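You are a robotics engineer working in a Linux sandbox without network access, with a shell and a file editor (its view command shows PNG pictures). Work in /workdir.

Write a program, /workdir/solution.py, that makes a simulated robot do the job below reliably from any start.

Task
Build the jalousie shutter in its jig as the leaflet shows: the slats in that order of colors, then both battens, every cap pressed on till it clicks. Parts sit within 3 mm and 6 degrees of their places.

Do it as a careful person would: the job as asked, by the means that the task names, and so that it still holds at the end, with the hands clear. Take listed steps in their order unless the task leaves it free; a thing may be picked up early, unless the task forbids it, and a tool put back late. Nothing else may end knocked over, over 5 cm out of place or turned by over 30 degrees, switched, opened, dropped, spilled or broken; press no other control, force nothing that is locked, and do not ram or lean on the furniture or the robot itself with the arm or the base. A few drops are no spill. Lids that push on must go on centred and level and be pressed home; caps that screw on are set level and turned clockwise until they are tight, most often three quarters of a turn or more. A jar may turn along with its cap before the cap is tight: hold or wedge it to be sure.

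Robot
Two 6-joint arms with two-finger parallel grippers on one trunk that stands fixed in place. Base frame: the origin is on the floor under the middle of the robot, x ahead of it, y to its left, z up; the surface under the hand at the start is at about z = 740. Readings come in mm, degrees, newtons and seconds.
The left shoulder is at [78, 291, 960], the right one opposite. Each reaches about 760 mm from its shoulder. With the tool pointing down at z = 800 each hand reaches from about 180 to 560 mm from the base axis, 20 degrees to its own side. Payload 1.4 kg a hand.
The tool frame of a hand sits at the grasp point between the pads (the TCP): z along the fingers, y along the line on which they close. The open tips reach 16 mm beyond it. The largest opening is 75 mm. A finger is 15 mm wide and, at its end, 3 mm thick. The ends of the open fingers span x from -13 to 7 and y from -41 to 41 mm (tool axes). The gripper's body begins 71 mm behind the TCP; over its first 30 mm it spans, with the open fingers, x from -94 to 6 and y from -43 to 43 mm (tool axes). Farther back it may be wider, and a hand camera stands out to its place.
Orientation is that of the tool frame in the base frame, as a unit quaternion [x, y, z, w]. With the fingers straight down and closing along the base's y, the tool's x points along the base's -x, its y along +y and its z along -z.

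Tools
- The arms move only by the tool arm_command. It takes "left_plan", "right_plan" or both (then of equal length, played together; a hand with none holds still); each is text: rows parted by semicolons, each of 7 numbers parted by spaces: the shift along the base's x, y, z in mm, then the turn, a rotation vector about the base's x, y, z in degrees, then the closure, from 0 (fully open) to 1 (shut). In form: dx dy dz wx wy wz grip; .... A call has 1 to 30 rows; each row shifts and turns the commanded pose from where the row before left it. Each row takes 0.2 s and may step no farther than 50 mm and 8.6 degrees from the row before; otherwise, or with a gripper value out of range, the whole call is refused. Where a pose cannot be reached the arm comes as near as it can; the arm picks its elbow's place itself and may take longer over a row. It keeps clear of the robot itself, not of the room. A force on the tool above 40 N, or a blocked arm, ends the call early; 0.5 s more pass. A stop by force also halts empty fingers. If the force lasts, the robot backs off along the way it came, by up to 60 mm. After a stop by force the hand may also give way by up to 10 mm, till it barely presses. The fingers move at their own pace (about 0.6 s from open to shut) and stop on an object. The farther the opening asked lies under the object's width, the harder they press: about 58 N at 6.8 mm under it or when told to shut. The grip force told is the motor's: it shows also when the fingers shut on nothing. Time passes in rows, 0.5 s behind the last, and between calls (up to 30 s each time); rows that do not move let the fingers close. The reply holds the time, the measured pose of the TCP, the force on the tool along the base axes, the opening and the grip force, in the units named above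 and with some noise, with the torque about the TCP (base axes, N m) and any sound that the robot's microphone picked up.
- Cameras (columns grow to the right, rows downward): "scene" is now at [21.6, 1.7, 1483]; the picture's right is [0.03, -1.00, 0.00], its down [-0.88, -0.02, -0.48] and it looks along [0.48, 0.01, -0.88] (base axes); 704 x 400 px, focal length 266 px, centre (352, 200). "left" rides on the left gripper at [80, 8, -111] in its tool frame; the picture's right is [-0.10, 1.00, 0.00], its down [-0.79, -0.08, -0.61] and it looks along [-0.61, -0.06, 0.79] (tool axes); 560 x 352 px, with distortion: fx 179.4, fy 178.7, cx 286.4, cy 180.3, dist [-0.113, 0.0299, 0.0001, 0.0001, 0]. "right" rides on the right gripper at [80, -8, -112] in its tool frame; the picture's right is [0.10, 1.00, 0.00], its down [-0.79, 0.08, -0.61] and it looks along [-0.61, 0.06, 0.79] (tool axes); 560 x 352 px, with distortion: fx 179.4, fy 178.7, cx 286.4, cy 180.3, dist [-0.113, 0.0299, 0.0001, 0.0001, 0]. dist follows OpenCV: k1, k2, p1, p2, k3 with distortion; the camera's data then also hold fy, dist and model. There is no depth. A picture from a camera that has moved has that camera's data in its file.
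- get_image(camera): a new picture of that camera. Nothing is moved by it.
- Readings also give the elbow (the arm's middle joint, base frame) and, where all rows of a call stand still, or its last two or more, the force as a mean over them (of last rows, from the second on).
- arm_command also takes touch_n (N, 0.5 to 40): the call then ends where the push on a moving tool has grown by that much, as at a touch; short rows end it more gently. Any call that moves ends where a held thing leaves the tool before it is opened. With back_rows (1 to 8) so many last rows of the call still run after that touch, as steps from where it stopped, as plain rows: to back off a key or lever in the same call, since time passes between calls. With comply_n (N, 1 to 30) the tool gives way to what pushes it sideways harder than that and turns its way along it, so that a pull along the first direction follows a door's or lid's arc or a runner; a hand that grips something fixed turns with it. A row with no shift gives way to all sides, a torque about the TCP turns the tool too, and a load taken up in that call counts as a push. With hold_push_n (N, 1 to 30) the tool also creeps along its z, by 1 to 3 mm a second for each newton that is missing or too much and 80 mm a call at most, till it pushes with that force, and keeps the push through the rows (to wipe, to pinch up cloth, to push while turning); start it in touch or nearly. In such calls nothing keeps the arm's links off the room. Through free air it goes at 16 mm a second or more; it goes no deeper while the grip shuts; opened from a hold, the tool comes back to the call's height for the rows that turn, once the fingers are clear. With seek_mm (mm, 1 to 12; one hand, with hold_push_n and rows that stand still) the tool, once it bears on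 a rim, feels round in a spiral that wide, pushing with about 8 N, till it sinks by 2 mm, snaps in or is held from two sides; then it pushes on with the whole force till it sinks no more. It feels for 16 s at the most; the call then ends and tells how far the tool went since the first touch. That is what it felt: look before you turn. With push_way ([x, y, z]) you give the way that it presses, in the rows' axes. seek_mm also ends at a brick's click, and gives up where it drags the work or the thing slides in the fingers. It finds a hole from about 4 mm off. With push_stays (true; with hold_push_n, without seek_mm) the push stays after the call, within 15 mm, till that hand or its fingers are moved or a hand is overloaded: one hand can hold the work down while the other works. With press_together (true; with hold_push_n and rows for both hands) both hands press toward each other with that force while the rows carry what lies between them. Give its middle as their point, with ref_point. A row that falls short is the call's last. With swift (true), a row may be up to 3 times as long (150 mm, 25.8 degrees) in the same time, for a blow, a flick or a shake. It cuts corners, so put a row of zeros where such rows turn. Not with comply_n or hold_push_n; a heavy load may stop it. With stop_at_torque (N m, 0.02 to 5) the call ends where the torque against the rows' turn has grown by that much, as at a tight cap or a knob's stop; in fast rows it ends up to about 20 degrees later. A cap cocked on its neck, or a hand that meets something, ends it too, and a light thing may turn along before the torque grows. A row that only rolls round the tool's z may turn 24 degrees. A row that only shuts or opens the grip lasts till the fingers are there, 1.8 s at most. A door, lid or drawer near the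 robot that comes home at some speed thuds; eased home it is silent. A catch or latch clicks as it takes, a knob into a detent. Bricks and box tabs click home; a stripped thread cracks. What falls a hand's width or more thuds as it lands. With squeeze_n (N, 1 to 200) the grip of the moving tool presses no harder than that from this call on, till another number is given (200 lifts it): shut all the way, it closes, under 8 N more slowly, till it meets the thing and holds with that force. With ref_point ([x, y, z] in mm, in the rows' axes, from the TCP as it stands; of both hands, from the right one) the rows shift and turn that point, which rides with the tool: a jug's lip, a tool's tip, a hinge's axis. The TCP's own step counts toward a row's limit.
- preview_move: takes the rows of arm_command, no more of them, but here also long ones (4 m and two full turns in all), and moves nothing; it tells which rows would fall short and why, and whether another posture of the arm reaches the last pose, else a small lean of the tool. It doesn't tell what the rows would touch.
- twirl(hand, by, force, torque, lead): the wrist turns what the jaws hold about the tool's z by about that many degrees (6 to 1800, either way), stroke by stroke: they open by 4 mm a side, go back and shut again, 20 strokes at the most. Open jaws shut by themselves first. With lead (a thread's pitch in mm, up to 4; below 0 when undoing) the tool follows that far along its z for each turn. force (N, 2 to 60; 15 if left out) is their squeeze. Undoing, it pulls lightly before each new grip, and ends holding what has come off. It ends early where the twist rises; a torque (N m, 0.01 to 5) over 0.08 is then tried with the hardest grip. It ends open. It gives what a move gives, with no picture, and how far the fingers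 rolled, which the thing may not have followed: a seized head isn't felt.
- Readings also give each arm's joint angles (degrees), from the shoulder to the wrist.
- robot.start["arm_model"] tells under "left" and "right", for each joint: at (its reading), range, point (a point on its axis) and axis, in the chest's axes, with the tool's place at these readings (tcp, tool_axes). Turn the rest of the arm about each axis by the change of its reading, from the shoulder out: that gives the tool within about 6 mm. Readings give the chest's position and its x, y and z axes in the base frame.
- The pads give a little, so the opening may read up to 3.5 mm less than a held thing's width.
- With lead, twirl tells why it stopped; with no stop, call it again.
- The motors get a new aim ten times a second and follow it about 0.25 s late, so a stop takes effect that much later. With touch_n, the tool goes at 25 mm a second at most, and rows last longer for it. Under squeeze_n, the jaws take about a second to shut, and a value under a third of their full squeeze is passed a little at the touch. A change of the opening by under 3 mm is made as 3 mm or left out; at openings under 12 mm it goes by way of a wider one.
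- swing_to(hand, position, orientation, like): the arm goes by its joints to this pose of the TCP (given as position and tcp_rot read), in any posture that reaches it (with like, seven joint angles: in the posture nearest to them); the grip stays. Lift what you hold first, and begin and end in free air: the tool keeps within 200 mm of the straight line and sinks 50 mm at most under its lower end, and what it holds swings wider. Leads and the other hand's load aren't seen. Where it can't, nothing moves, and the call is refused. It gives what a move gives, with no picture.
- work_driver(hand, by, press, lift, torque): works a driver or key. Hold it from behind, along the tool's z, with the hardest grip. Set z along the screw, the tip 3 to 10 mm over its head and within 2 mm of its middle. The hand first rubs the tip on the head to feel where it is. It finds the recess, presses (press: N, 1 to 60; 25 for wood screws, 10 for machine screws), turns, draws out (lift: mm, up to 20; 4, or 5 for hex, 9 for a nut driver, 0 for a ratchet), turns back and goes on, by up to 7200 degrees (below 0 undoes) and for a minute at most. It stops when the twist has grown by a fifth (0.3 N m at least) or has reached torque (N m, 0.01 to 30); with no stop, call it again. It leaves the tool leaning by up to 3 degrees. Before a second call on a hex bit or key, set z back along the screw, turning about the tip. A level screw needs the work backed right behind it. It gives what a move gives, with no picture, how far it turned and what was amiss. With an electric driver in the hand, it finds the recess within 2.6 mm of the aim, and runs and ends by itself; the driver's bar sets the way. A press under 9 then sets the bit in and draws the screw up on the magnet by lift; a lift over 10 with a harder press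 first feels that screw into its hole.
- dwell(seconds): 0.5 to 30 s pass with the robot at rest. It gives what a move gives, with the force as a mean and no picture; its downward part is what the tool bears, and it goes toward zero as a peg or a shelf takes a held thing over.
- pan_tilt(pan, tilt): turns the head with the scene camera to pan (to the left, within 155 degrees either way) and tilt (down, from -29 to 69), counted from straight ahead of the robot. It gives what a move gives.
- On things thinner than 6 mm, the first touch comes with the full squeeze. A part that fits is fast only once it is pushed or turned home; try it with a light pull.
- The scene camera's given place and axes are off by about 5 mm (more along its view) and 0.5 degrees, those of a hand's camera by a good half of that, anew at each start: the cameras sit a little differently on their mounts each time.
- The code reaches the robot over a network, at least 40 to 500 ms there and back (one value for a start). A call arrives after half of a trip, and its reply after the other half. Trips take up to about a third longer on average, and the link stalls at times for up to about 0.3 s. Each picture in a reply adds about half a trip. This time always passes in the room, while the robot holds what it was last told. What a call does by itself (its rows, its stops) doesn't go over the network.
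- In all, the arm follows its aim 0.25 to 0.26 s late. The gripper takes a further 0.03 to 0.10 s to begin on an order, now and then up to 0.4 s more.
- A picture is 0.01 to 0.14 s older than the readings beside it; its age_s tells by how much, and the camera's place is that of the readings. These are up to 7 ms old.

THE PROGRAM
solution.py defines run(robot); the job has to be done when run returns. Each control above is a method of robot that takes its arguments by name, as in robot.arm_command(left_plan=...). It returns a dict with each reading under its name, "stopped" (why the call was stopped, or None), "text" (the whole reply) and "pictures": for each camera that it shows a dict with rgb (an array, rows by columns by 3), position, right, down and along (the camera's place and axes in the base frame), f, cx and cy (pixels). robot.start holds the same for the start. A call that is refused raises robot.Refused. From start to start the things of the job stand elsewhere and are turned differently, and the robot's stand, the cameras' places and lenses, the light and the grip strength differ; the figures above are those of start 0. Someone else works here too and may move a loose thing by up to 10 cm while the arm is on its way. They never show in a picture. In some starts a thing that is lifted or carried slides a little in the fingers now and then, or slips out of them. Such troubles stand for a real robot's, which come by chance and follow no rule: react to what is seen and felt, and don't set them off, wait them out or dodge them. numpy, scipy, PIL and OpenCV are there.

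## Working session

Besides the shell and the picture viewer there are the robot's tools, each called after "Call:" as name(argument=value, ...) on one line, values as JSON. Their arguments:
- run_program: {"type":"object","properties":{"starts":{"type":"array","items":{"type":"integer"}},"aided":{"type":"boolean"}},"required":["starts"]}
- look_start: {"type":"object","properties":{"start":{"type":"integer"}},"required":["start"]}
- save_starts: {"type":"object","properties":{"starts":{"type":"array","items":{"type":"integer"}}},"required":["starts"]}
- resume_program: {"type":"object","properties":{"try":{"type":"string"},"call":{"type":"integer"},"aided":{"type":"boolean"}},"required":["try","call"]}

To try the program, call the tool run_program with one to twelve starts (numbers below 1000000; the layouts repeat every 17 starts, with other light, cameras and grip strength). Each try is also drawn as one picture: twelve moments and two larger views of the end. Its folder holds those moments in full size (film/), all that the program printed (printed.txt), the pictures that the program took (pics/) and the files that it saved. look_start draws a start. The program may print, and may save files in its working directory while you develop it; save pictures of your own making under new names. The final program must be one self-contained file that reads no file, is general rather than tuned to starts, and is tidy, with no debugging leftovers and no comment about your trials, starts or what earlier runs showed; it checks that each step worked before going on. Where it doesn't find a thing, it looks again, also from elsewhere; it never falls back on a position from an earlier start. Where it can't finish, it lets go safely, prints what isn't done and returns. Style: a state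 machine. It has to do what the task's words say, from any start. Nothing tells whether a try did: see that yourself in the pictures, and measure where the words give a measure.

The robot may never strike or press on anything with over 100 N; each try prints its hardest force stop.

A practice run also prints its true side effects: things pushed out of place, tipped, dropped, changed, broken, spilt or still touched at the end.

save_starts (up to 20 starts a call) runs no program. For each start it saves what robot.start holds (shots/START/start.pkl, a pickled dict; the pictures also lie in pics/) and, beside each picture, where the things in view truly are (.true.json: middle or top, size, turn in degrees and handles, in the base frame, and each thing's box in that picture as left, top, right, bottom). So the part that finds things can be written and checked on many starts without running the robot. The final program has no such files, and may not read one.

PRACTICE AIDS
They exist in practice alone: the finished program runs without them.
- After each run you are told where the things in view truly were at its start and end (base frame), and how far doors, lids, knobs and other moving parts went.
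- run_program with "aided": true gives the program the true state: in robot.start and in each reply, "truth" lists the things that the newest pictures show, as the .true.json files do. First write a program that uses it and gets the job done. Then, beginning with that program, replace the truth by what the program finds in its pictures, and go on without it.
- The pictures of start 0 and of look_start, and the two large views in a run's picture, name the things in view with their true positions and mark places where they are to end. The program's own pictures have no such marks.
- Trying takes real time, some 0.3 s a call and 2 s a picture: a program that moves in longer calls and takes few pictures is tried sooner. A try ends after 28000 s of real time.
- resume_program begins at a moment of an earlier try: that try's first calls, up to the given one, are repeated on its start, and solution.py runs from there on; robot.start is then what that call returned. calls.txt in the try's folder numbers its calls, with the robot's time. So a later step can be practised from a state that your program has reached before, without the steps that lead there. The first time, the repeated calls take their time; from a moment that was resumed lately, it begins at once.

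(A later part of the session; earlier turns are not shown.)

View /workdir/tmp/m0.png

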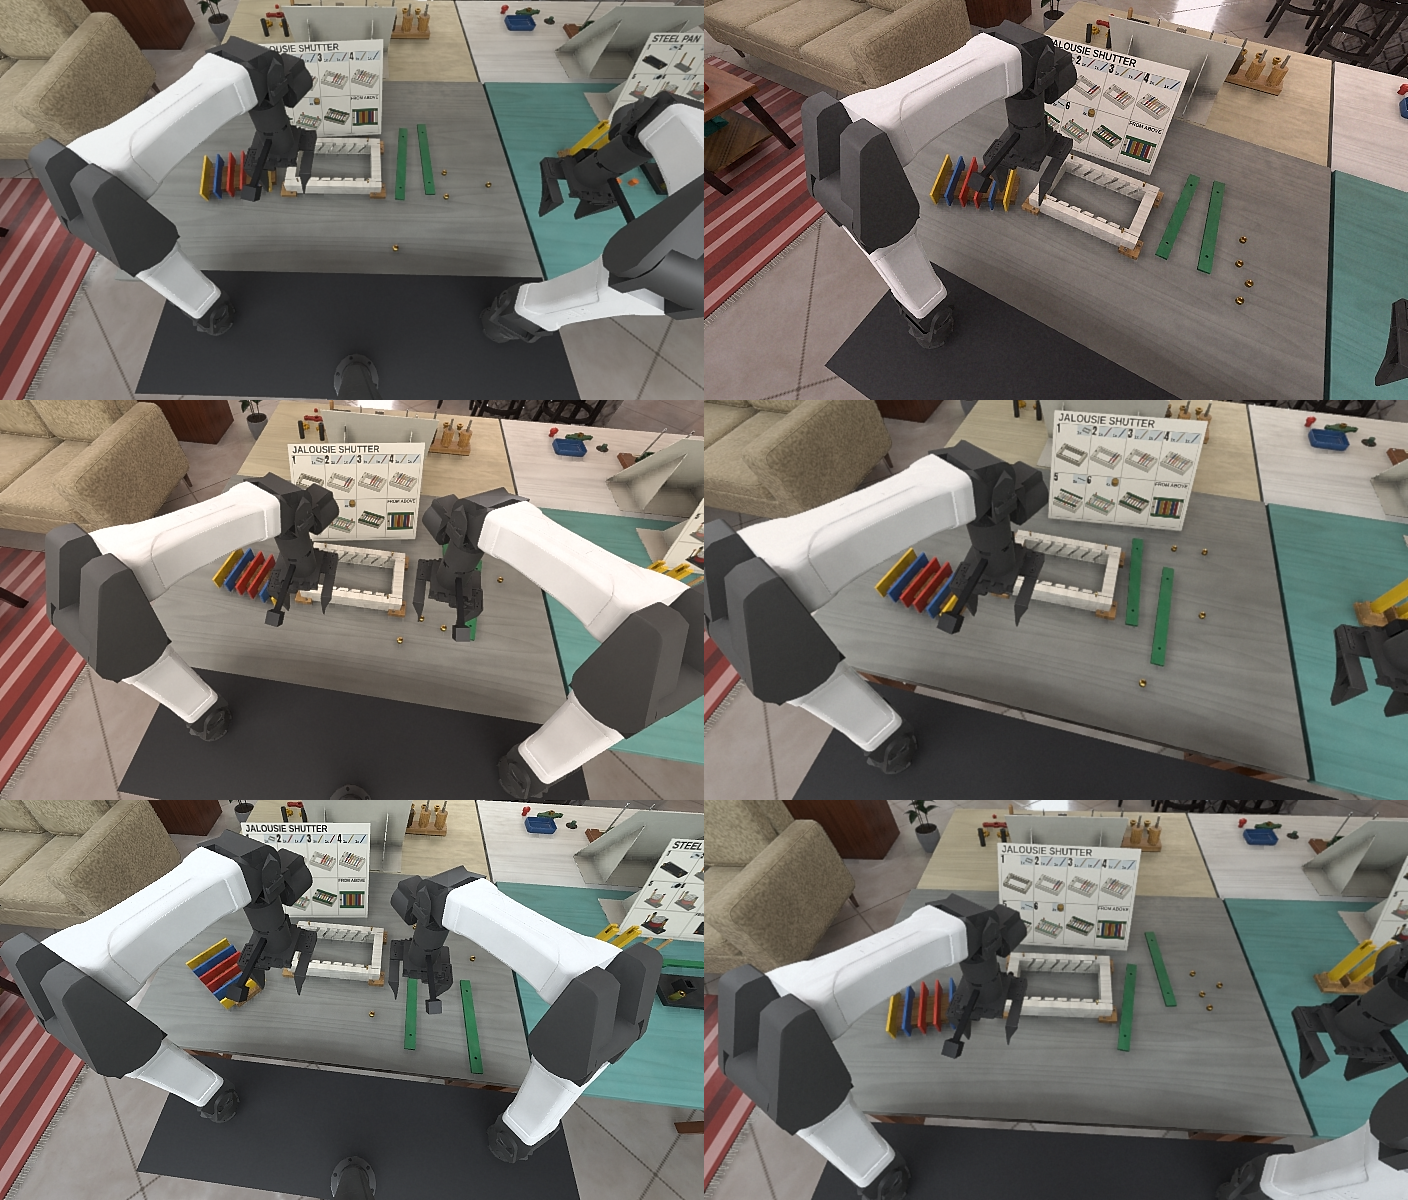

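View /workdir/tmp/m1.png

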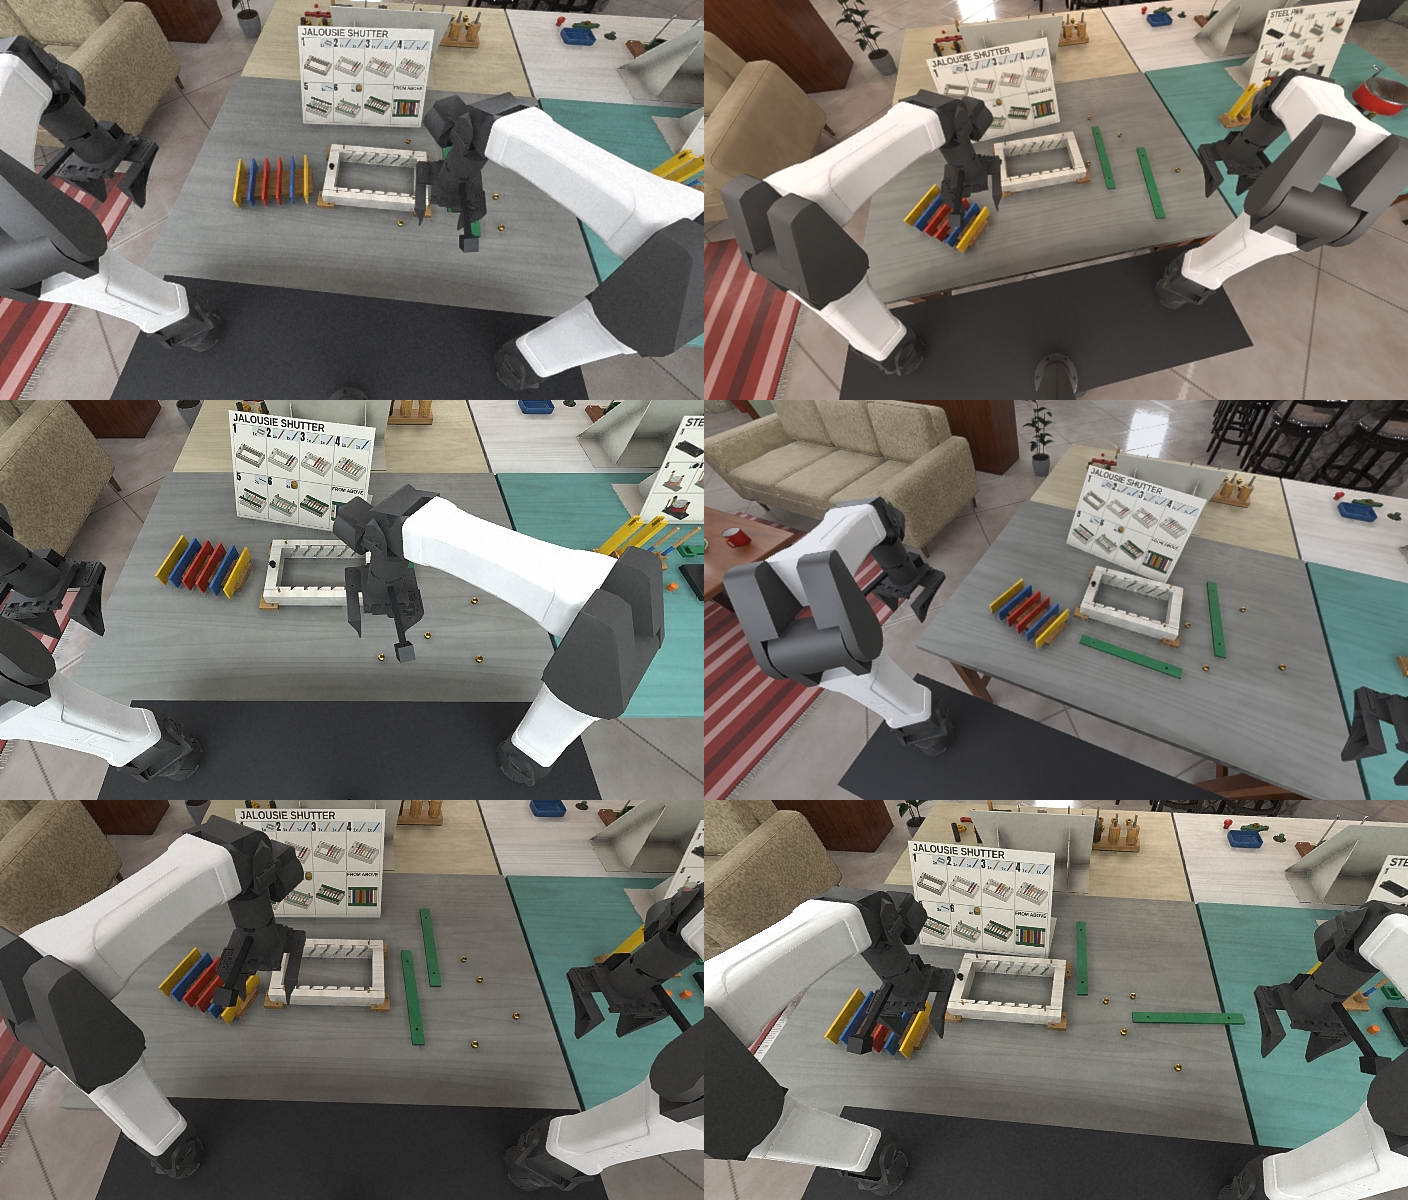

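View /workdir/tmp/m2.png

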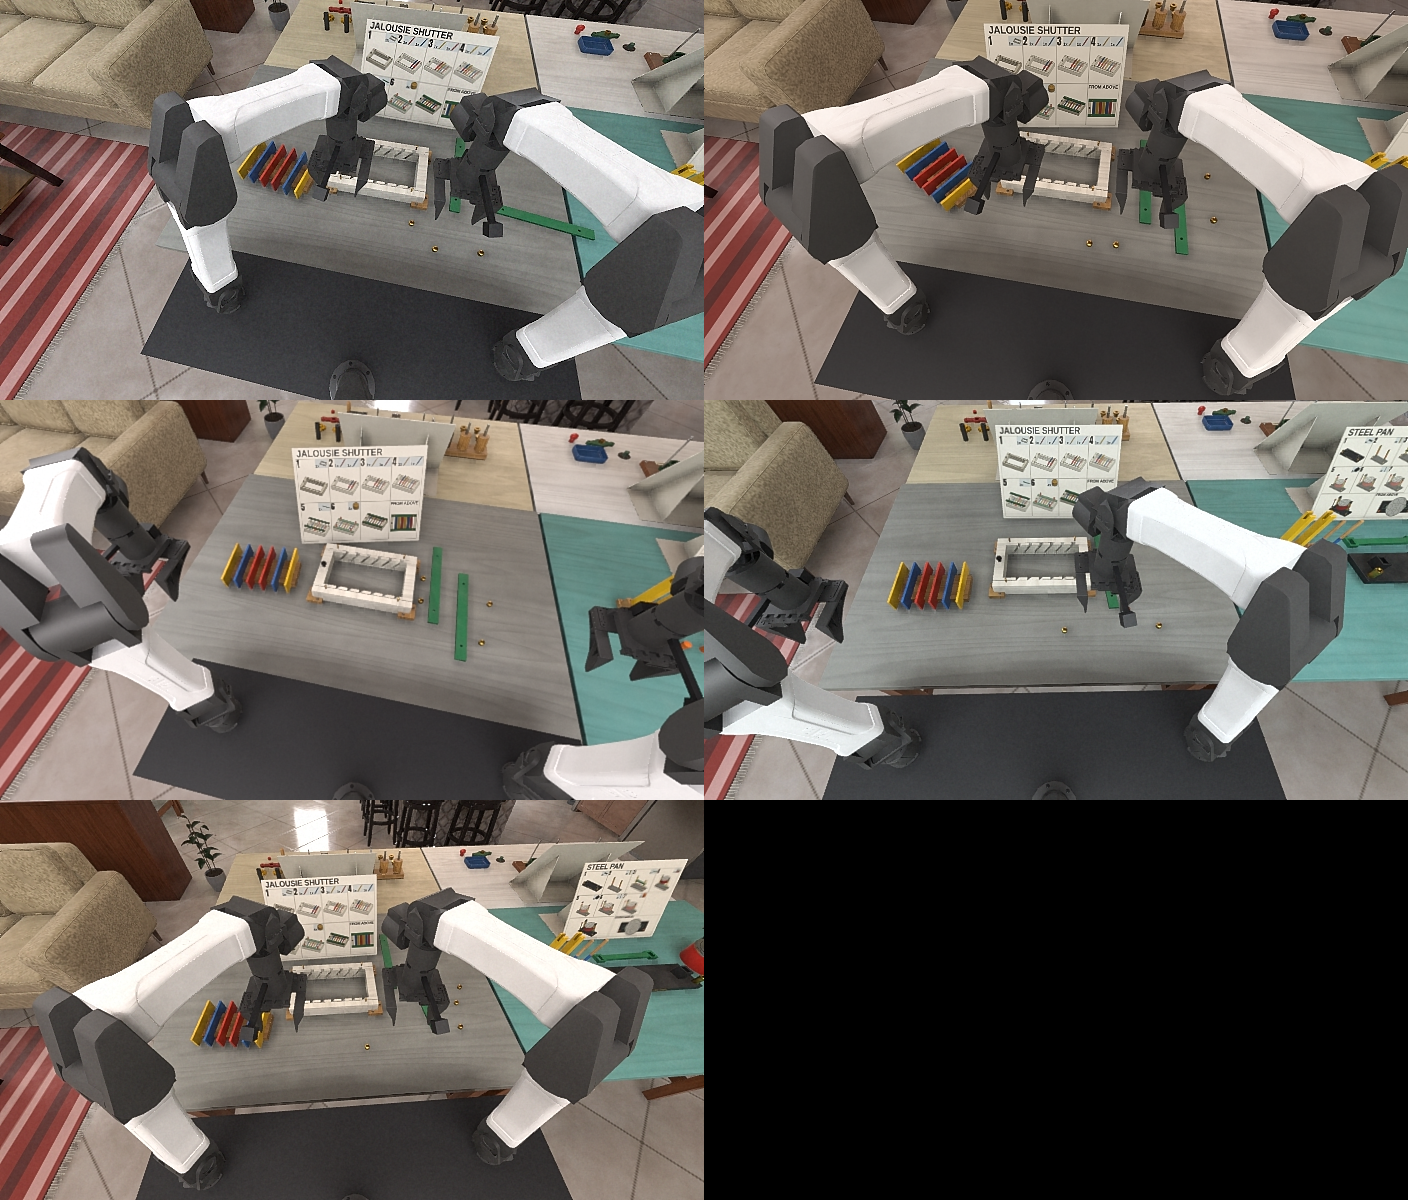

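```bash
cd /workdir; python3 -c "
from PIL import Image
im=Image.open('shots/8/pics/000_scene.png').convert('RGB')
a=im.crop((220,0,400,220)).resize((900,1100),Image.LANCZOS)
im=Image.open('shots/6/pics/000_scene.png').convert('RGB')
b=im.crop((280,10,460,230)).resize((900,1100),Image.LANCZOS)
W=Image.new('RGB',(1800,1100)); W.paste(a,(0,0)); W.paste(b,(900,0)); W.save('tmp/z.png')
"
```

```text
(no output)
```

View /workdir/tmp/z.png

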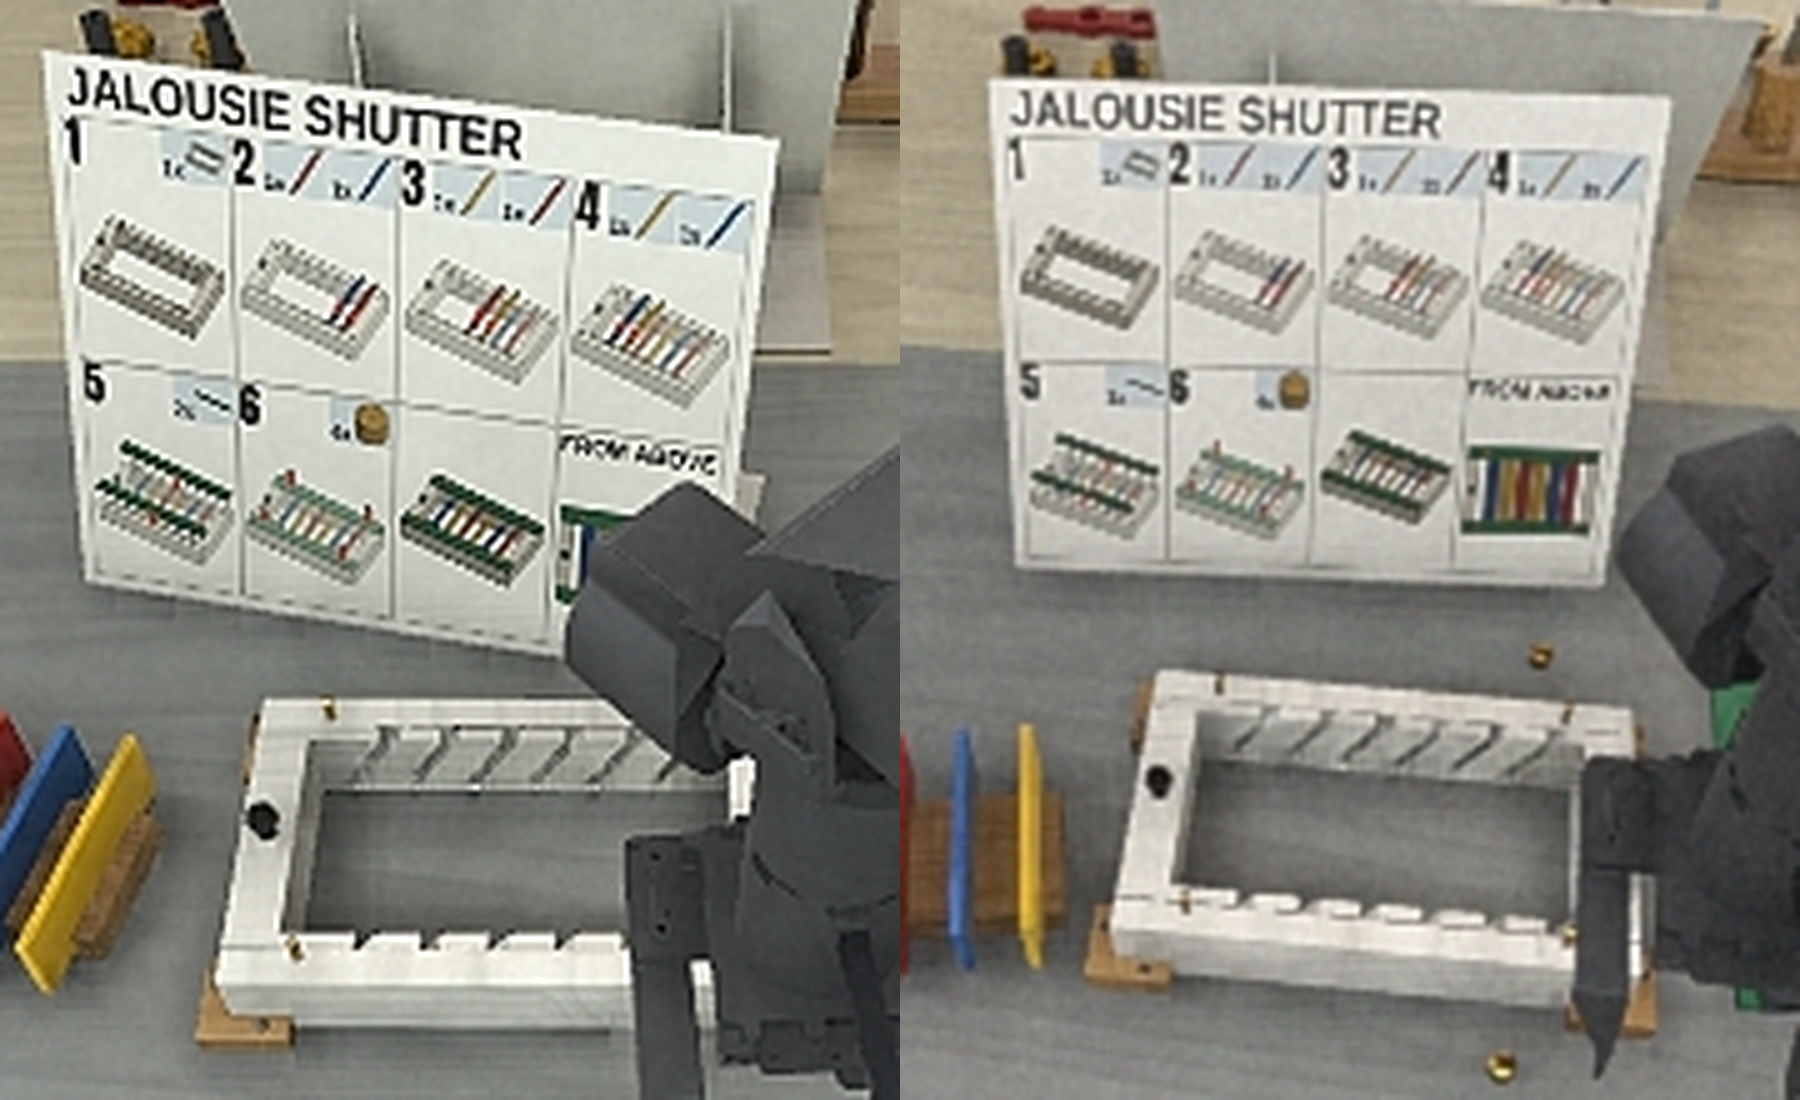

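Call:
save_starts(starts=[17,18,19,23,25,26,31,34,40,42,43,48,57,59,60,65])

```text
shots/17: start.pkl, pics/000_scene.true.json, pics/000_right.true.json, pics/000_left.true.json
shots/18: start.pkl, pics/000_scene.true.json, pics/000_right.true.json, pics/000_left.true.json
shots/19: start.pkl, pics/000_scene.true.json, pics/000_right.true.json, pics/000_left.true.json
shots/23: start.pkl, pics/000_scene.true.json, pics/000_right.true.json, pics/000_left.true.json
shots/25: start.pkl, pics/000_scene.true.json, pics/000_right.true.json, pics/000_left.true.json
shots/26: start.pkl, pics/000_scene.true.json, pics/000_right.true.json, pics/000_left.true.json
shots/31: start.pkl, pics/000_scene.true.json, pics/000_right.true.json, pics/000_left.true.json
shots/34: start.pkl, pics/000_scene.true.json, pics/000_right.true.json, pics/000_left.true.json
shots/40: start.pkl, pics/000_scene.true.json, pics/000_right.true.json, pics/000_left.true.json
shots/42: start.pkl, pics/000_scene.true.json, pics/000_right.true.json, pics/000_left.true.json
shots/43: start.pkl, pics/000_scene.true.json, pics/000_right.true.json, pics/000_left.true.json
shots/48: start.pkl, pics/000_scene.true.json, pics/000_right.true.json, pics/000_left.true.json
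shots/57: start.pkl, pics/000_scene.true.json, pics/000_right.true.json, pics/000_left.true.json
shots/59: start.pkl, pics/000_scene.true.json, pics/000_right.true.json, pics/000_left.true.json
shots/60: start.pkl, pics/000_scene.true.json, pics/000_right.true.json, pics/000_left.true.json
shots/65: start.pkl, pics/000_scene.true.json, pics/000_right.true.json, pics/000_left.true.json
```

```bash
cd /workdir; python3 -c "
import json,pickle,glob
for s in [0,17,34,6,23,40,57,8,25,42,59,9,26,43,60,14,31,48,65]:
    th={}
    for c in ['scene','left','right']:
        for t in json.load(open(f'shots/{s}/pics/000_{c}.true.json'))['things']:
            th[(t['name'],tuple(t['centre']))]=t
    d=pickle.load(open(f'shots/{s}/start.pkl','rb'))
    print('==',s,d['left_position'],d['right_position'],d['head pan, tilt'],d['pictures']['scene']['f'],d['pictures']['left']['f'],d['pictures']['left']['dist'],d['pictures']['scene']['position'])
    print('    ',[(t['name'][-6:],t['centre'][:2],t['yaw']) for k,t in sorted(th.items()) if 'slat' not in t['name'] or 'holder' in t['name']])
from PIL import Image
ss=[0,17,34,6,23,40,57,8,25,42,59,9,26,43,60,14,31,48,65,18]
W=Image.new('RGB',(5*360,4*400))
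for i,s in enumerate(ss):
    im=Image.open(f'shots/{s}/pics/000_scene.png').convert('RGB')
    x=250 if s%17 in(0,6,14) else 220 if s%17==8 else 340
    W.paste(im.crop((x,20,x+180,220)).resize((360,400),Image.LANCZOS),((i%5)*360,(i//5)*400))
W.save('tmp/z.png')
"
```

```text
== 0 [298.3, 153.3, 1024.6] [274.8, -437.4, 973.0] [1.5, 61.4] 266.2 179.4 [-1.13e-01  2.99e-02  1.00e-04  1.00e-04  0.00e+00] [  21.6    1.7 1483. ]
     [('me cap', [265.0, -111.0], -110.0), ('me cap', [440.0, -284.0], 88.0), ('me cap', [488.0, -429.0], -158.0), ('me cap', [533.0, -291.0], -156.0), ('batten', [579.0, -150.0], -6.0), ('batten', [600.0, -235.0], 0.0), (' frame', [545.0, 80.0], -90.0), ('holder', [499.0, 395.0], -79.0)]
== 17 [296.9, 153.7, 1024.3] [314.2, -113.6, 974.0] [4.9, 61.6] 301.1 179.4 [-1.13e-01  2.99e-02  1.00e-04  1.00e-04  0.00e+00] [  20.6    5.7 1483.9]
     [('me cap', [265.0, -111.0], -110.0), ('me cap', [440.0, -284.0], 88.0), ('me cap', [488.0, -429.0], -158.0), ('me cap', [533.0, -291.0], -156.0), ('batten', [579.0, -150.0], -6.0), ('batten', [600.0, -235.0], 0.0), (' frame', [545.0, 80.0], -90.0), ('holder', [499.0, 395.0], -79.0)]
== 34 [242.5, 481.9, 972.4] [257.1, -90.7, 1030.3] [2.1, 61.4] 289.8 179.4 [-1.13e-01  2.99e-02  1.00e-04  1.00e-04  0.00e+00] [  20.7    2.5 1484.9]
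     [('me cap', [265.0, -111.0], -110.0), ('me cap', [440.0, -284.0], 88.0), ('me cap', [488.0, -429.0], -158.0), ('me cap', [533.0, -291.0], -156.0), ('batten', [579.0, -150.0], -6.0), ('batten', [600.0, -235.0], 0.0), (' frame', [545.0, 80.0], -90.0), ('holder', [499.0, 395.0], -79.0)]
== 6 [256.5, 463.7, 1027.0] [297.1, -152.0, 973.8] [5.8, 59.0] 286.1 179.4 [-1.13e-01  2.99e-02  1.00e-04  1.00e-04  0.00e+00] [  23.2    7.1 1487.7]
     [('me cap', [401.0, -101.0], 85.0), ('me cap', [418.0, -389.0], 72.0), ('me cap', [522.0, -388.0], 58.0), ('batten', [536.0, -315.0], -1.0), ('batten', [609.0, -254.0], 0.0), (' frame', [545.0, -20.0], -90.0), ('holder', [492.0, 290.0], -79.0)]
== 23 [256.0, 462.9, 1003.9] [263.0, -456.2, 1003.7] [2.3, 56.9] 328.7 179.4 [-1.13e-01  2.99e-02  1.00e-04  1.00e-04  0.00e+00] [  26.     2.9 1490.4]
     [('me cap', [401.0, -101.0], 85.0), ('me cap', [418.0, -389.0], 72.0), ('me cap', [522.0, -388.0], 58.0), ('me cap', [720.0, -121.0], -16.0), ('batten', [536.0, -315.0], -1.0), ('batten', [609.0, -254.0], 0.0), ('holder', [492.0, 290.0], -79.0)]
== 40 [255.8, 463.5, 1005.4] [319.3, -98.2, 974.1] [3.0, 58.1] 323.7 179.4 [-1.13e-01  2.99e-02  1.00e-04  1.00e-04  0.00e+00] [  24.6    3.8 1488.9]
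     [('me cap', [401.0, -100.0], 85.0), ('me cap', [418.0, -388.0], 72.0), ('me cap', [522.0, -388.0], 58.0), ('me cap', [720.0, -121.0], -16.0), ('batten', [536.0, -314.0], -1.0), ('batten', [609.0, -253.0], 0.0), (' frame', [545.0, -20.0], -90.0), ('holder', [492.0, 290.0], -79.0)]
== 57 [258.4, 466.5, 1017.8] [262.6, -455.9, 1000.8] [14.5, 50.7] 242.6 179.4 [-1.13e-01  2.99e-02  1.00e-04  1.00e-04  0.00e+00] [  30.1   19.6 1498.4]
     [('me cap', [401.0, -101.0], 85.0), ('me cap', [418.0, -389.0], 72.0), ('me cap', [522.0, -388.0], 58.0), ('batten', [536.0, -315.0], -1.0), ('batten', [609.0, -254.0], 0.0), ('holder', [492.0, 290.0], -79.0)]
== 8 [243.3, 481.5, 1003.7] [267.3, -61.1, 973.7] [0.3, 59.2] 314.6 179.4 [-1.13e-01  2.99e-02  1.00e-04  1.00e-04  0.00e+00] [2.3300e+01 5.0000e-01 1.4875e+03]
     [('me cap', [292.0, -320.0], -150.0), ('me cap', [295.0, -77.0], 88.0), ('me cap', [355.0, -200.0], -159.0), ('me cap', [460.0, -341.0], 77.0), ('batten', [660.0, -173.0], -2.0), ('batten', [668.0, -309.0], 22.0), (' frame', [545.0, 80.0], -90.0), ('holder', [558.0, 417.0], -103.0)]
== 25 [343.9, 195.0, 973.7] [322.1, -94.4, 973.8] [1.5, 59.1] 302.8 179.4 [-1.13e-01  2.99e-02  1.00e-04  1.00e-04  0.00e+00] [  23.4    1.7 1487.5]
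     [('me cap', [291.0, -320.0], -150.0), ('me cap', [295.0, -77.0], 88.0), ('me cap', [355.0, -200.0], -159.0), ('me cap', [460.0, -341.0], 77.0), ('batten', [660.0, -173.0], -2.0), ('batten', [668.0, -309.0], 22.0), (' frame', [545.0, 80.0], -90.0), ('holder', [558.0, 417.0], -103.0)]
== 42 [244.0, 481.7, 997.7] [264.8, -69.4, 973.6] [-11.4, 61.7] 255.3 179.4 [-1.13e-01  2.99e-02  1.00e-04  1.00e-04  0.00e+00] [  19.   -13.1 1484.5]
     [('me cap', [291.0, -320.0], -150.0), ('me cap', [295.0, -77.0], 88.0), ('me cap', [355.0, -200.0], -159.0), ('me cap', [460.0, -341.0], 77.0), ('batten', [660.0, -173.0], -2.0), ('batten', [668.0, -309.0], 22.0), (' frame', [545.0, 80.0], -90.0), ('holder', [558.0, 417.0], -103.0)]
== 59 [242.7, 480.4, 972.3] [265.4, -69.1, 973.9] [-10.2, 62.6] 273.8 179.4 [-1.13e-01  2.99e-02  1.00e-04  1.00e-04  0.00e+00] [  18.2  -11.6 1483.5]
     [('me cap', [291.0, -320.0], -150.0), ('me cap', [295.0, -77.0], 88.0), ('me cap', [355.0, -200.0], -159.0), ('me cap', [460.0, -341.0], 77.0), ('batten', [660.0, -173.0], -2.0), ('batten', [668.0, -309.0], 22.0), (' frame', [545.0, 80.0], -90.0), ('holder', [558.0, 417.0], -103.0)]
== 9 [257.7, 468.3, 972.1] [263.3, -455.4, 974.5] [20.2, 52.4] 273.2 179.4 [-1.13e-01  2.99e-02  1.00e-04  1.00e-04  0.00e+00] [  26.1   26.5 1496.1]
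     [('me cap', [492.0, -270.0], -147.0), ('me cap', [573.0, -478.0], -127.0), ('me cap', [756.0, -379.0], 20.0), ('batten', [454.0, -53.0], -92.0), ('batten', [697.0, -294.0], 6.0), ('holder', [481.0, 283.0], -109.0)]
== 26 [254.4, 465.4, 972.5] [264.2, -454.5, 1028.8] [10.9, 61.5] 256.7 179.4 [-1.13e-01  2.99e-02  1.00e-04  1.00e-04  0.00e+00] [  19.3   12.5 1484.7]
     [('me cap', [492.0, -270.0], -147.0), ('me cap', [573.0, -478.0], -127.0), ('me cap', [756.0, -379.0], 20.0), ('batten', [454.0, -53.0], -92.0), ('batten', [697.0, -294.0], 6.0), ('holder', [481.0, 283.0], -109.0)]
== 43 [254.9, 464.8, 1027.3] [263.0, -453.3, 973.6] [-12.3, 64.7] 259.1 179.4 [-1.13e-01  2.99e-02  1.00e-04  1.00e-04  0.00e+00] [  15.2  -13.3 1481.1]
     [('me cap', [493.0, -270.0], -147.0), ('me cap', [573.0, -478.0], -127.0), ('me cap', [756.0, -379.0], 20.0), ('batten', [454.0, -53.0], -92.0), ('batten', [697.0, -293.0], 6.0), ('holder', [480.0, 283.0], -109.0)]
== 60 [255.9, 467.1, 972.7] [263.0, -453.6, 1020.4] [-4.7, 60.2] 282.4 179.4 [-1.13e-01  2.99e-02  1.00e-04  1.00e-04  0.00e+00] [  22.    -5.6 1486.3]
     [('me cap', [493.0, -270.0], -147.0), ('me cap', [573.0, -478.0], -127.0), ('me cap', [756.0, -379.0], 20.0), ('batten', [454.0, -53.0], -92.0), ('batten', [697.0, -293.0], 6.0), ('holder', [480.0, 283.0], -109.0)]
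== 14 [239.6, 489.4, 1007.4] [277.7, -433.5, 971.1] [11.1, 58.9] 279.9 179.4 [-1.13e-01  2.99e-02  1.00e-04  1.00e-04  0.00e+00] [  27.    14.4 1480.2]
     [('me cap', [398.0, -286.0], 11.0), ('me cap', [504.0, -104.0], 72.0), ('me cap', [535.0, -314.0], -148.0), ('me cap', [591.0, -104.0], 162.0), ('batten', [485.0, -230.0], -2.0), ('batten', [585.0, -145.0], 0.0), ('holder', [511.0, 419.0], -85.0)]
== 31 [297.5, 150.8, 1004.4] [277.2, -433.4, 971.0] [0.5, 51.3] 278.0 179.4 [-1.13e-01  2.99e-02  1.00e-04  1.00e-04  0.00e+00] [3.2000e+01 8.0000e-01 1.4976e+03]
     [('me cap', [398.0, -286.0], 11.0), ('me cap', [504.0, -104.0], 72.0), ('me cap', [535.0, -314.0], -148.0), ('me cap', [591.0, -104.0], 162.0), ('batten', [485.0, -230.0], -2.0), ('batten', [585.0, -145.0], 0.0), (' frame', [545.0, 80.0], -90.0), ('holder', [511.0, 419.0], -85.0)]
== 48 [237.6, 484.3, 971.6] [277.7, -433.5, 971.2] [24.4, 55.2] 267.5 179.4 [-1.13e-01  2.99e-02  1.00e-04  1.00e-04  0.00e+00] [  21.3   30.6 1492.4]
     [('me cap', [398.0, -286.0], 11.0), ('me cap', [504.0, -104.0], 72.0), ('me cap', [535.0, -314.0], -148.0), ('me cap', [591.0, -104.0], 162.0), ('batten', [485.0, -230.0], -2.0), ('batten', [585.0, -145.0], 0.0), ('holder', [511.0, 419.0], -85.0)]
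== 65 [279.4, 183.3, 1033.4] [280.1, -436.5, 972.7] [4.8, 59.1] 245.1 179.4 [-1.13e-01  2.99e-02  1.00e-04  1.00e-04  0.00e+00] [  23.3    5.8 1487.6]
     [('me cap', [398.0, -286.0], 11.0), ('me cap', [504.0, -104.0], 72.0), ('me cap', [535.0, -314.0], -148.0), ('me cap', [591.0, -104.0], 162.0), ('batten', [485.0, -230.0], -2.0), ('batten', [585.0, -145.0], 0.0), (' frame', [545.0, 80.0], -90.0), ('holder', [511.0, 419.0], -85.0)]
```

View /workdir/tmp/z.png

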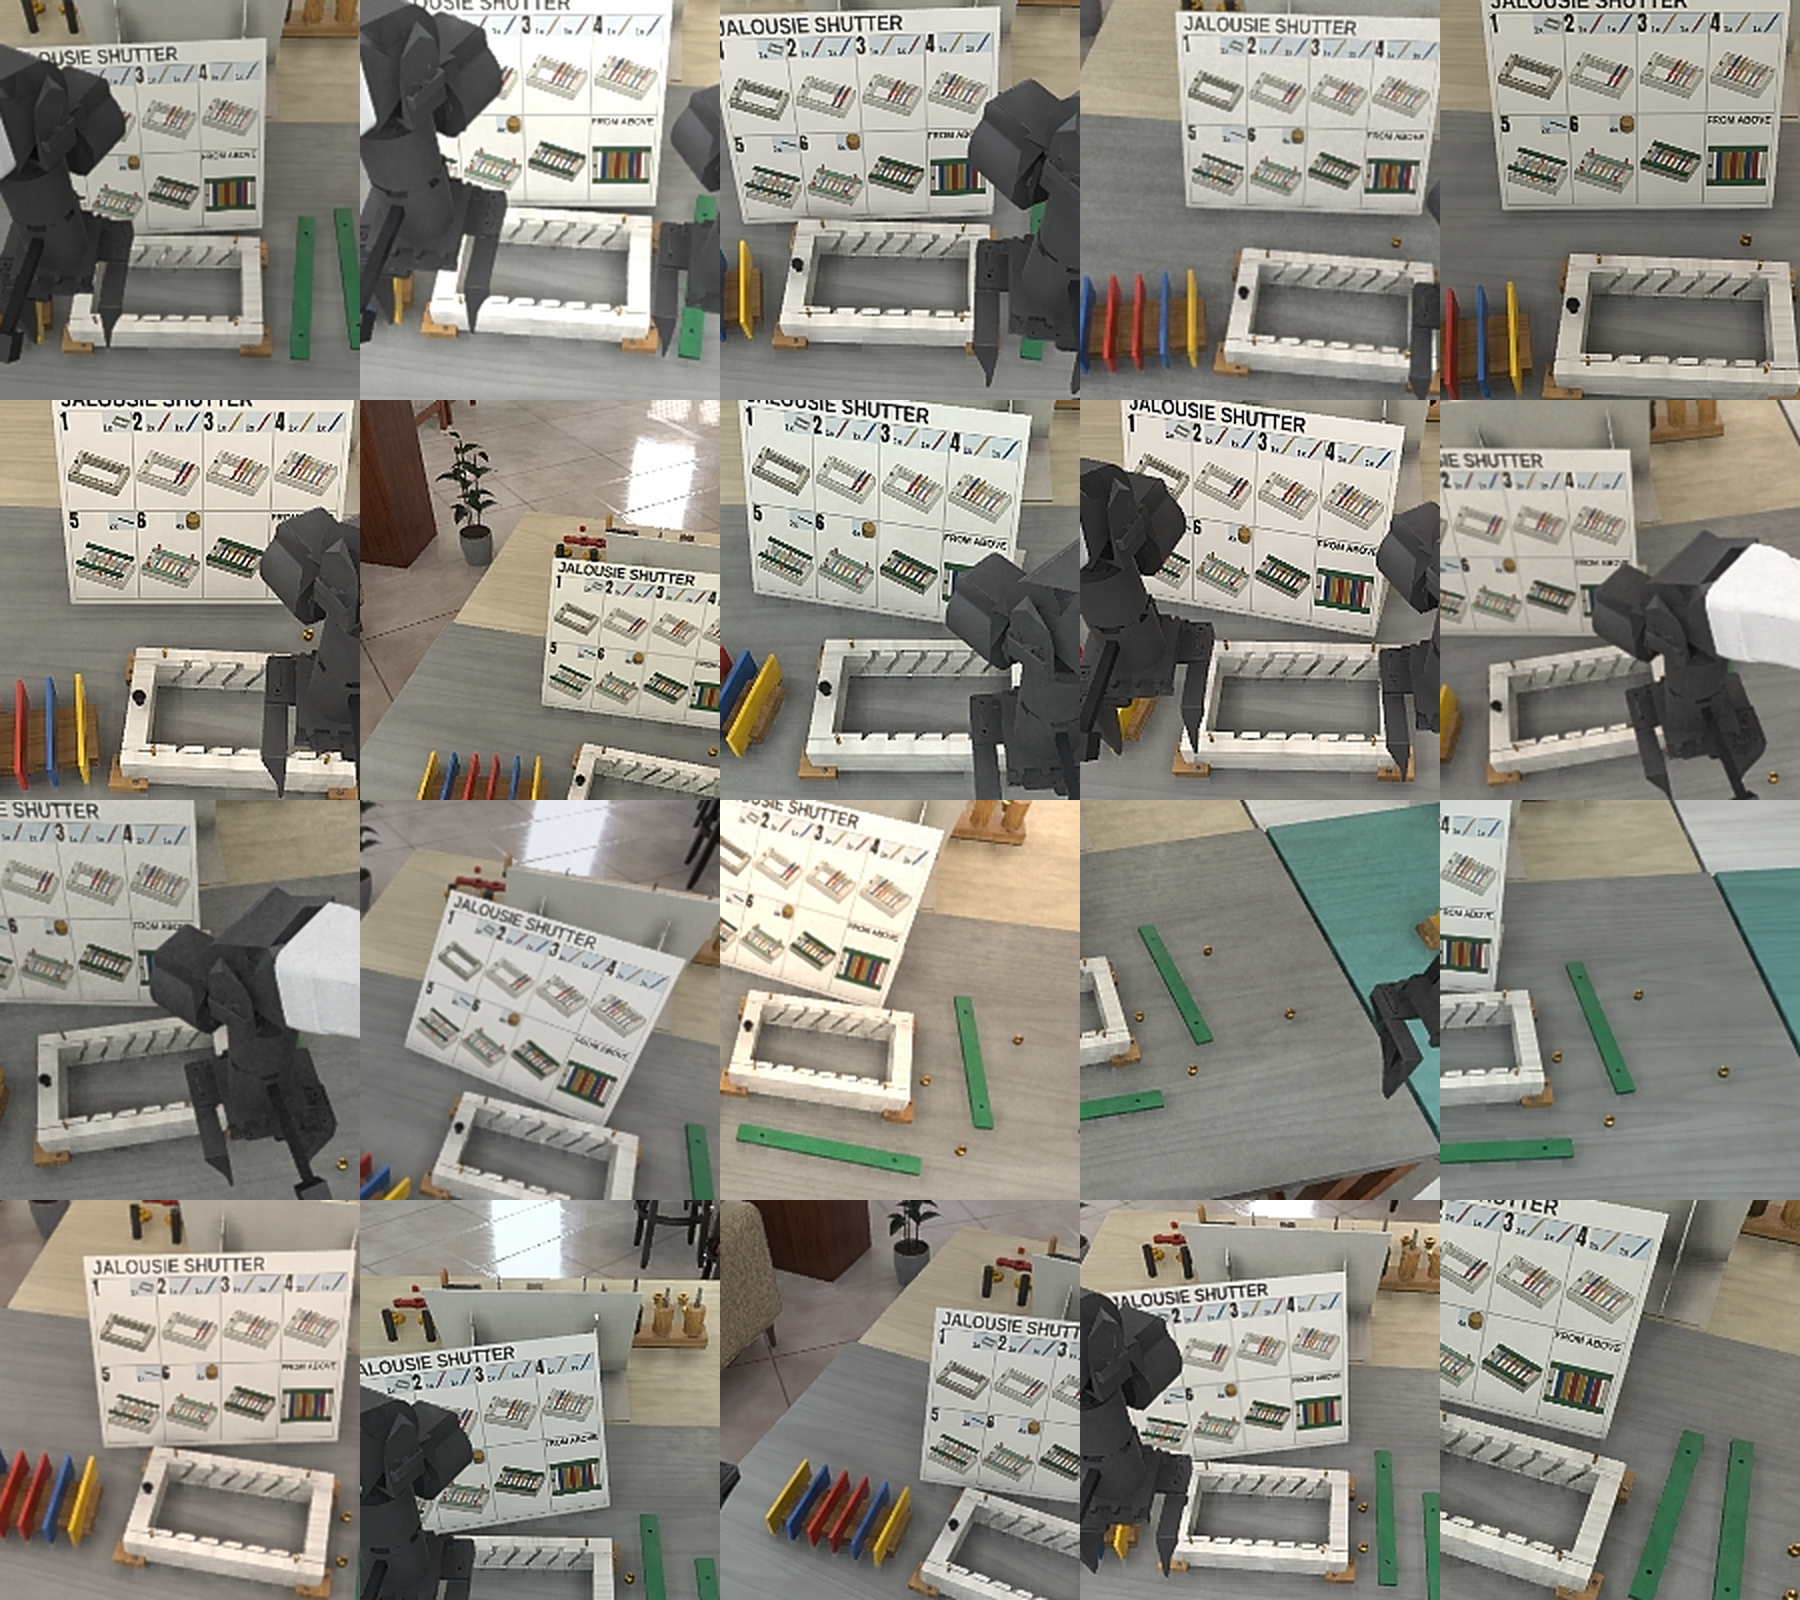

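```bash
cd /workdir; cat > solution.py <<'EOF'
import numpy as np, pickle, time, os
from scipy.spatial.transform import Rotation as Rot
LOG=[]
def run(robot):
    print(os.getcwd(), os.listdir('.'), [a for a in dir(robot) if not a.startswith('_')])
    st={'r':robot.start}
    print(robot.start.get('truth'))
    def call(name,**kw):
        t0=time.time()
        r=getattr(robot,name)(**kw)
        LOG.append((name,kw,r))
        print('>>',name,{k:(v if len(str(v))<80 else str(v)[:80]) for k,v in kw.items()},'real %.1f'%(time.time()-t0),list(r.get('pictures',{})))
        if 'left_position' in r: st['r']=r
        return r
    DOWN=np.diag([-1.,1,-1])
    def go(h,p,R,g=0):
        r=st['r']; p0=np.array(r[h+'_position']); R0=Rot.from_quat(r[h+'_tcp_rot']).as_matrix()
        d=np.array(p)-p0; w=np.degrees(Rot.from_matrix(R@R0.T).as_rotvec())
        n=int(max(1,np.ceil(np.linalg.norm(d)/35),np.ceil(np.linalg.norm(w)/7)))
        row=' '.join('%.3f'%v for v in list(d/n)+list(w/n)+[g])
        r=call('arm_command',**{h+'_plan':';'.join([row]*n)})
        print('  want',p,'got',r[h+'_position'],np.degrees(Rot.from_matrix(Rot.from_quat(r[h+'_tcp_rot']).as_matrix()@R.T).as_rotvec()).round(1),r['stopped'],r[h+'_force'],r['t'])
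        return r
    def rot(x=0,y=0,z=0): return Rot.from_euler('yxz',[y,x,z],degrees=True).as_matrix()@DOWN
    r=go('left',[400,80,900],rot()); print(r['text']); print(r.keys())
    r=call('get_image',camera='left'); print(r['text']); print(r.keys())
    r=call('arm_command',left_plan='0 0 0 0 0 0 0'); print(r['left_position'])
    r=call('arm_command',left_plan='0 0 0 0 0 0 0'); print(r['left_position'])
    r=call('dwell',seconds=1); print(r['text'])
    r=call('preview_move',left_plan='400 0 0 0 0 0 0;-400 0 0 40 0 0 0'); print(r['text']); print(r.keys())
    for p,R in [([500,80,850],rot()),([560,80,830],rot()),([545,20,830],rot()),([545,150,830],rot()),([600,80,870],rot(y=-35)),([620,0,900],rot(y=-40)),
                ([480,80,900],rot(y=20)),([500,80,850],rot(x=40)),([480,395,900],rot()),([480,395,830],rot()),([400,395,830],rot(y=-30)),([480,395,830],rot(z=-80)),([300,400,1000],rot())]:
        go('left',p,R); call('get_image',camera='left')
    call('get_image',camera='scene')
    for p,R in [([450,-200,900],rot()),([480,-180,790],rot()),([440,-284,790],rot()),([440,-284,760],rot()),([440,-284,900],rot()),([500,0,850],rot(z=80)),([545,30,830],rot(z=80)),([400,-200,900],rot())]:
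        go('right',p,R); call('get_image',camera='right')
    pickle.dump(LOG,open('log.pkl','wb'))
EOF
```

```text
(no output)
```

Call:
run_program(starts=[0], aided=true)

```text
start 0: the program ran to its end; ended at 50 s after 49 calls; force stops 0; side effects: none; picture: runs/004_start0/film.png
truly, at the start (base frame, mm): blue slat middle [510.0, 336.0, 771.0], turned -79.0 degrees; yellow slat middle [481.0, 493.0, 771.0], turned -79.0 degrees; red slat middle [503.0, 375.0, 771.0], turned -79.0 degrees; yellow slat middle [518.0, 297.0, 771.0], turned -79.0 degrees; blue slat middle [488.0, 454.0, 771.0], turned -79.0 degrees; red slat middle [495.0, 415.0, 771.0], turned -79.0 degrees; green batten middle [579.0, -150.0, 744.0], turned -6.0 degrees; green batten middle [600.0, -235.0, 744.0], turned 0.0 degrees; brass dome cap middle [488.0, -429.0, 747.0], turned -158.0 degrees; brass dome cap middle [440.0, -284.0, 747.0], turned 88.0 degrees; brass dome cap middle [265.0, -111.0, 747.0], turned -110.0 degrees; brass dome cap middle [533.0, -291.0, 747.0], turned -156.0 degrees; shutter frame middle [545.0, 80.0, 773.0], turned -90.0 degrees; slat holder middle [499.0, 395.0, 751.0], turned -79.0 degrees
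truly, at the end (base frame, mm): blue slat middle [510.0, 336.0, 771.0], turned -79.0 degrees; yellow slat middle [481.0, 493.0, 771.0], turned -79.0 degrees; red slat middle [503.0, 375.0, 771.0], turned -79.0 degrees; yellow slat middle [518.0, 297.0, 771.0], turned -79.0 degrees; blue slat middle [488.0, 454.0, 771.0], turned -79.0 degrees; red slat middle [495.0, 415.0, 771.0], turned -79.0 degrees; green batten middle [579.0, -150.0, 744.0], turned -6.0 degrees; green batten middle [600.0, -235.0, 744.0], turned 0.0 degrees; brass dome cap middle [488.0, -429.0, 747.0], turned -158.0 degrees; brass dome cap middle [440.0, -284.0, 747.0], turned 88.0 degrees; brass dome cap middle [265.0, -111.0, 747.0], turned -110.0 degrees; brass dome cap middle [533.0, -291.0, 747.0], turned -156.0 degrees; slat holder middle [499.0, 395.0, 751.0], turned -79.0 degrees; shutter frame middle [545.0, 80.0, 773.0], turned -90.0 degrees
 'left'} real 0.7 ['left']
>> arm_command {'left_plan': '-16.275 0.450 13.733 0.145 0.331 6.618 0.000;-16.275 0.450 13.733 0.145 0.331 6.'} real 1.4 []
  want [300, 400, 1000] got [300.8, 402.9, 996.4] [-1.6  0.  -2.9] None [3.7, 0.5, 0.8] 32.4
>> get_image {'camera': 'left'} real 0.5 ['left']
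>> get_image {'camera': 'scene'} real 0.5 ['scene']
>> arm_command {'right_plan': '19.467 26.378 -8.122 0.038 -0.051 0.051 0.000;19.467 26.378 -8.122 0.038 -0.051 '} real 1.1 []
  want [450, -200, 900] got [453.2, -199.0, 900.1] [ 0.5 -0.8  0.9] None [-7.7, -1.8, -1.6] 35.6
>> get_image {'camera': 'right'} real 0.5 ['right']
>> arm_command {'right_plan': '6.700 4.750 -27.525 -0.115 0.201 -0.229 0.000;6.700 4.750 -27.525 -0.115 0.201 -'} real 0.7 []
  want [480, -180, 790] got [472.1, -181.3, 793.2] [-0.3  1.6 -0.3] None [-7.6, -1.6, 1.5] 37.5
>> get_image {'camera': 'right'} real 0.5 ['right']
>> arm_command {'right_plan': '-8.025 -25.675 -0.800 0.086 -0.401 0.086 0.000;-8.025 -25.675 -0.800 0.086 -0.40'} real 0.7 []
  want [440, -284, 790] got [440.8, -282.8, 786.9] [-0.2  0.6 -1.8] None [8.1, 0.4, -2.2] 39.4
>> get_image {'camera': 'right'} real 0.5 ['right']
>> arm_command {'right_plan': '-0.800 -1.200 -26.900 0.229 -0.573 1.833 0.000'} real 0.5 []
  want [440, -284, 760] got [440.7, -284.4, 764.9] [-0.1 -0.5  0.6] None [-0.4, 0.0, 3.4] 40.7
>> get_image {'camera': 'right'} real 0.4 ['right']
>> arm_command {'right_plan': '-0.175 0.100 33.775 0.029 0.115 -0.143 0.000;-0.175 0.100 33.775 0.029 0.115 -0.'} real 0.7 []
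  want [440, -284, 900] got [450.9, -284.9, 892.1] [ 0.  -2.4  0.7] None [1.0, -0.4, -2.3] 42.6
>> get_image {'camera': 'right'} real 0.5 ['right']
>> arm_command {'right_plan': '4.092 23.742 -3.508 -0.140 0.167 6.608 0.000;4.092 23.742 -3.508 -0.140 0.167 6.'} real 1.1 []
  want [500, 0, 850] got [479.3, -77.6, 864.3] [ -0.1   0.1 -23.5] None [-1.7, -0.8, 0.2] 45.5
>> get_image {'camera': 'right'} real 0.7 ['right']
>> arm_command {'right_plan': '16.425 26.900 -8.575 0.019 -0.022 5.885 0.000;16.425 26.900 -8.575 0.019 -0.022 '} real 0.4 []
  want [545, 30, 830] got [477.3, -77.3, 865.0] [ -0.1   0.2 -22.3] None [2.7, 1.0, 1.1] 46.8
>> get_image {'camera': 'right'} real 0.4 ['right']
>> arm_command {'right_plan': '-8.589 -13.633 3.889 0.000 -0.027 -6.416 0.000;-8.589 -13.633 3.889 0.000 -0.027'} real 1.1 []
  want [400, -200, 900] got [398.7, -201.9, 895.2] [-0.6  1.5  2.1] None [2.4, 0.7, -1.6] 49.7
>> get_image {'camera': 'right'} real 0.5 ['right']
```

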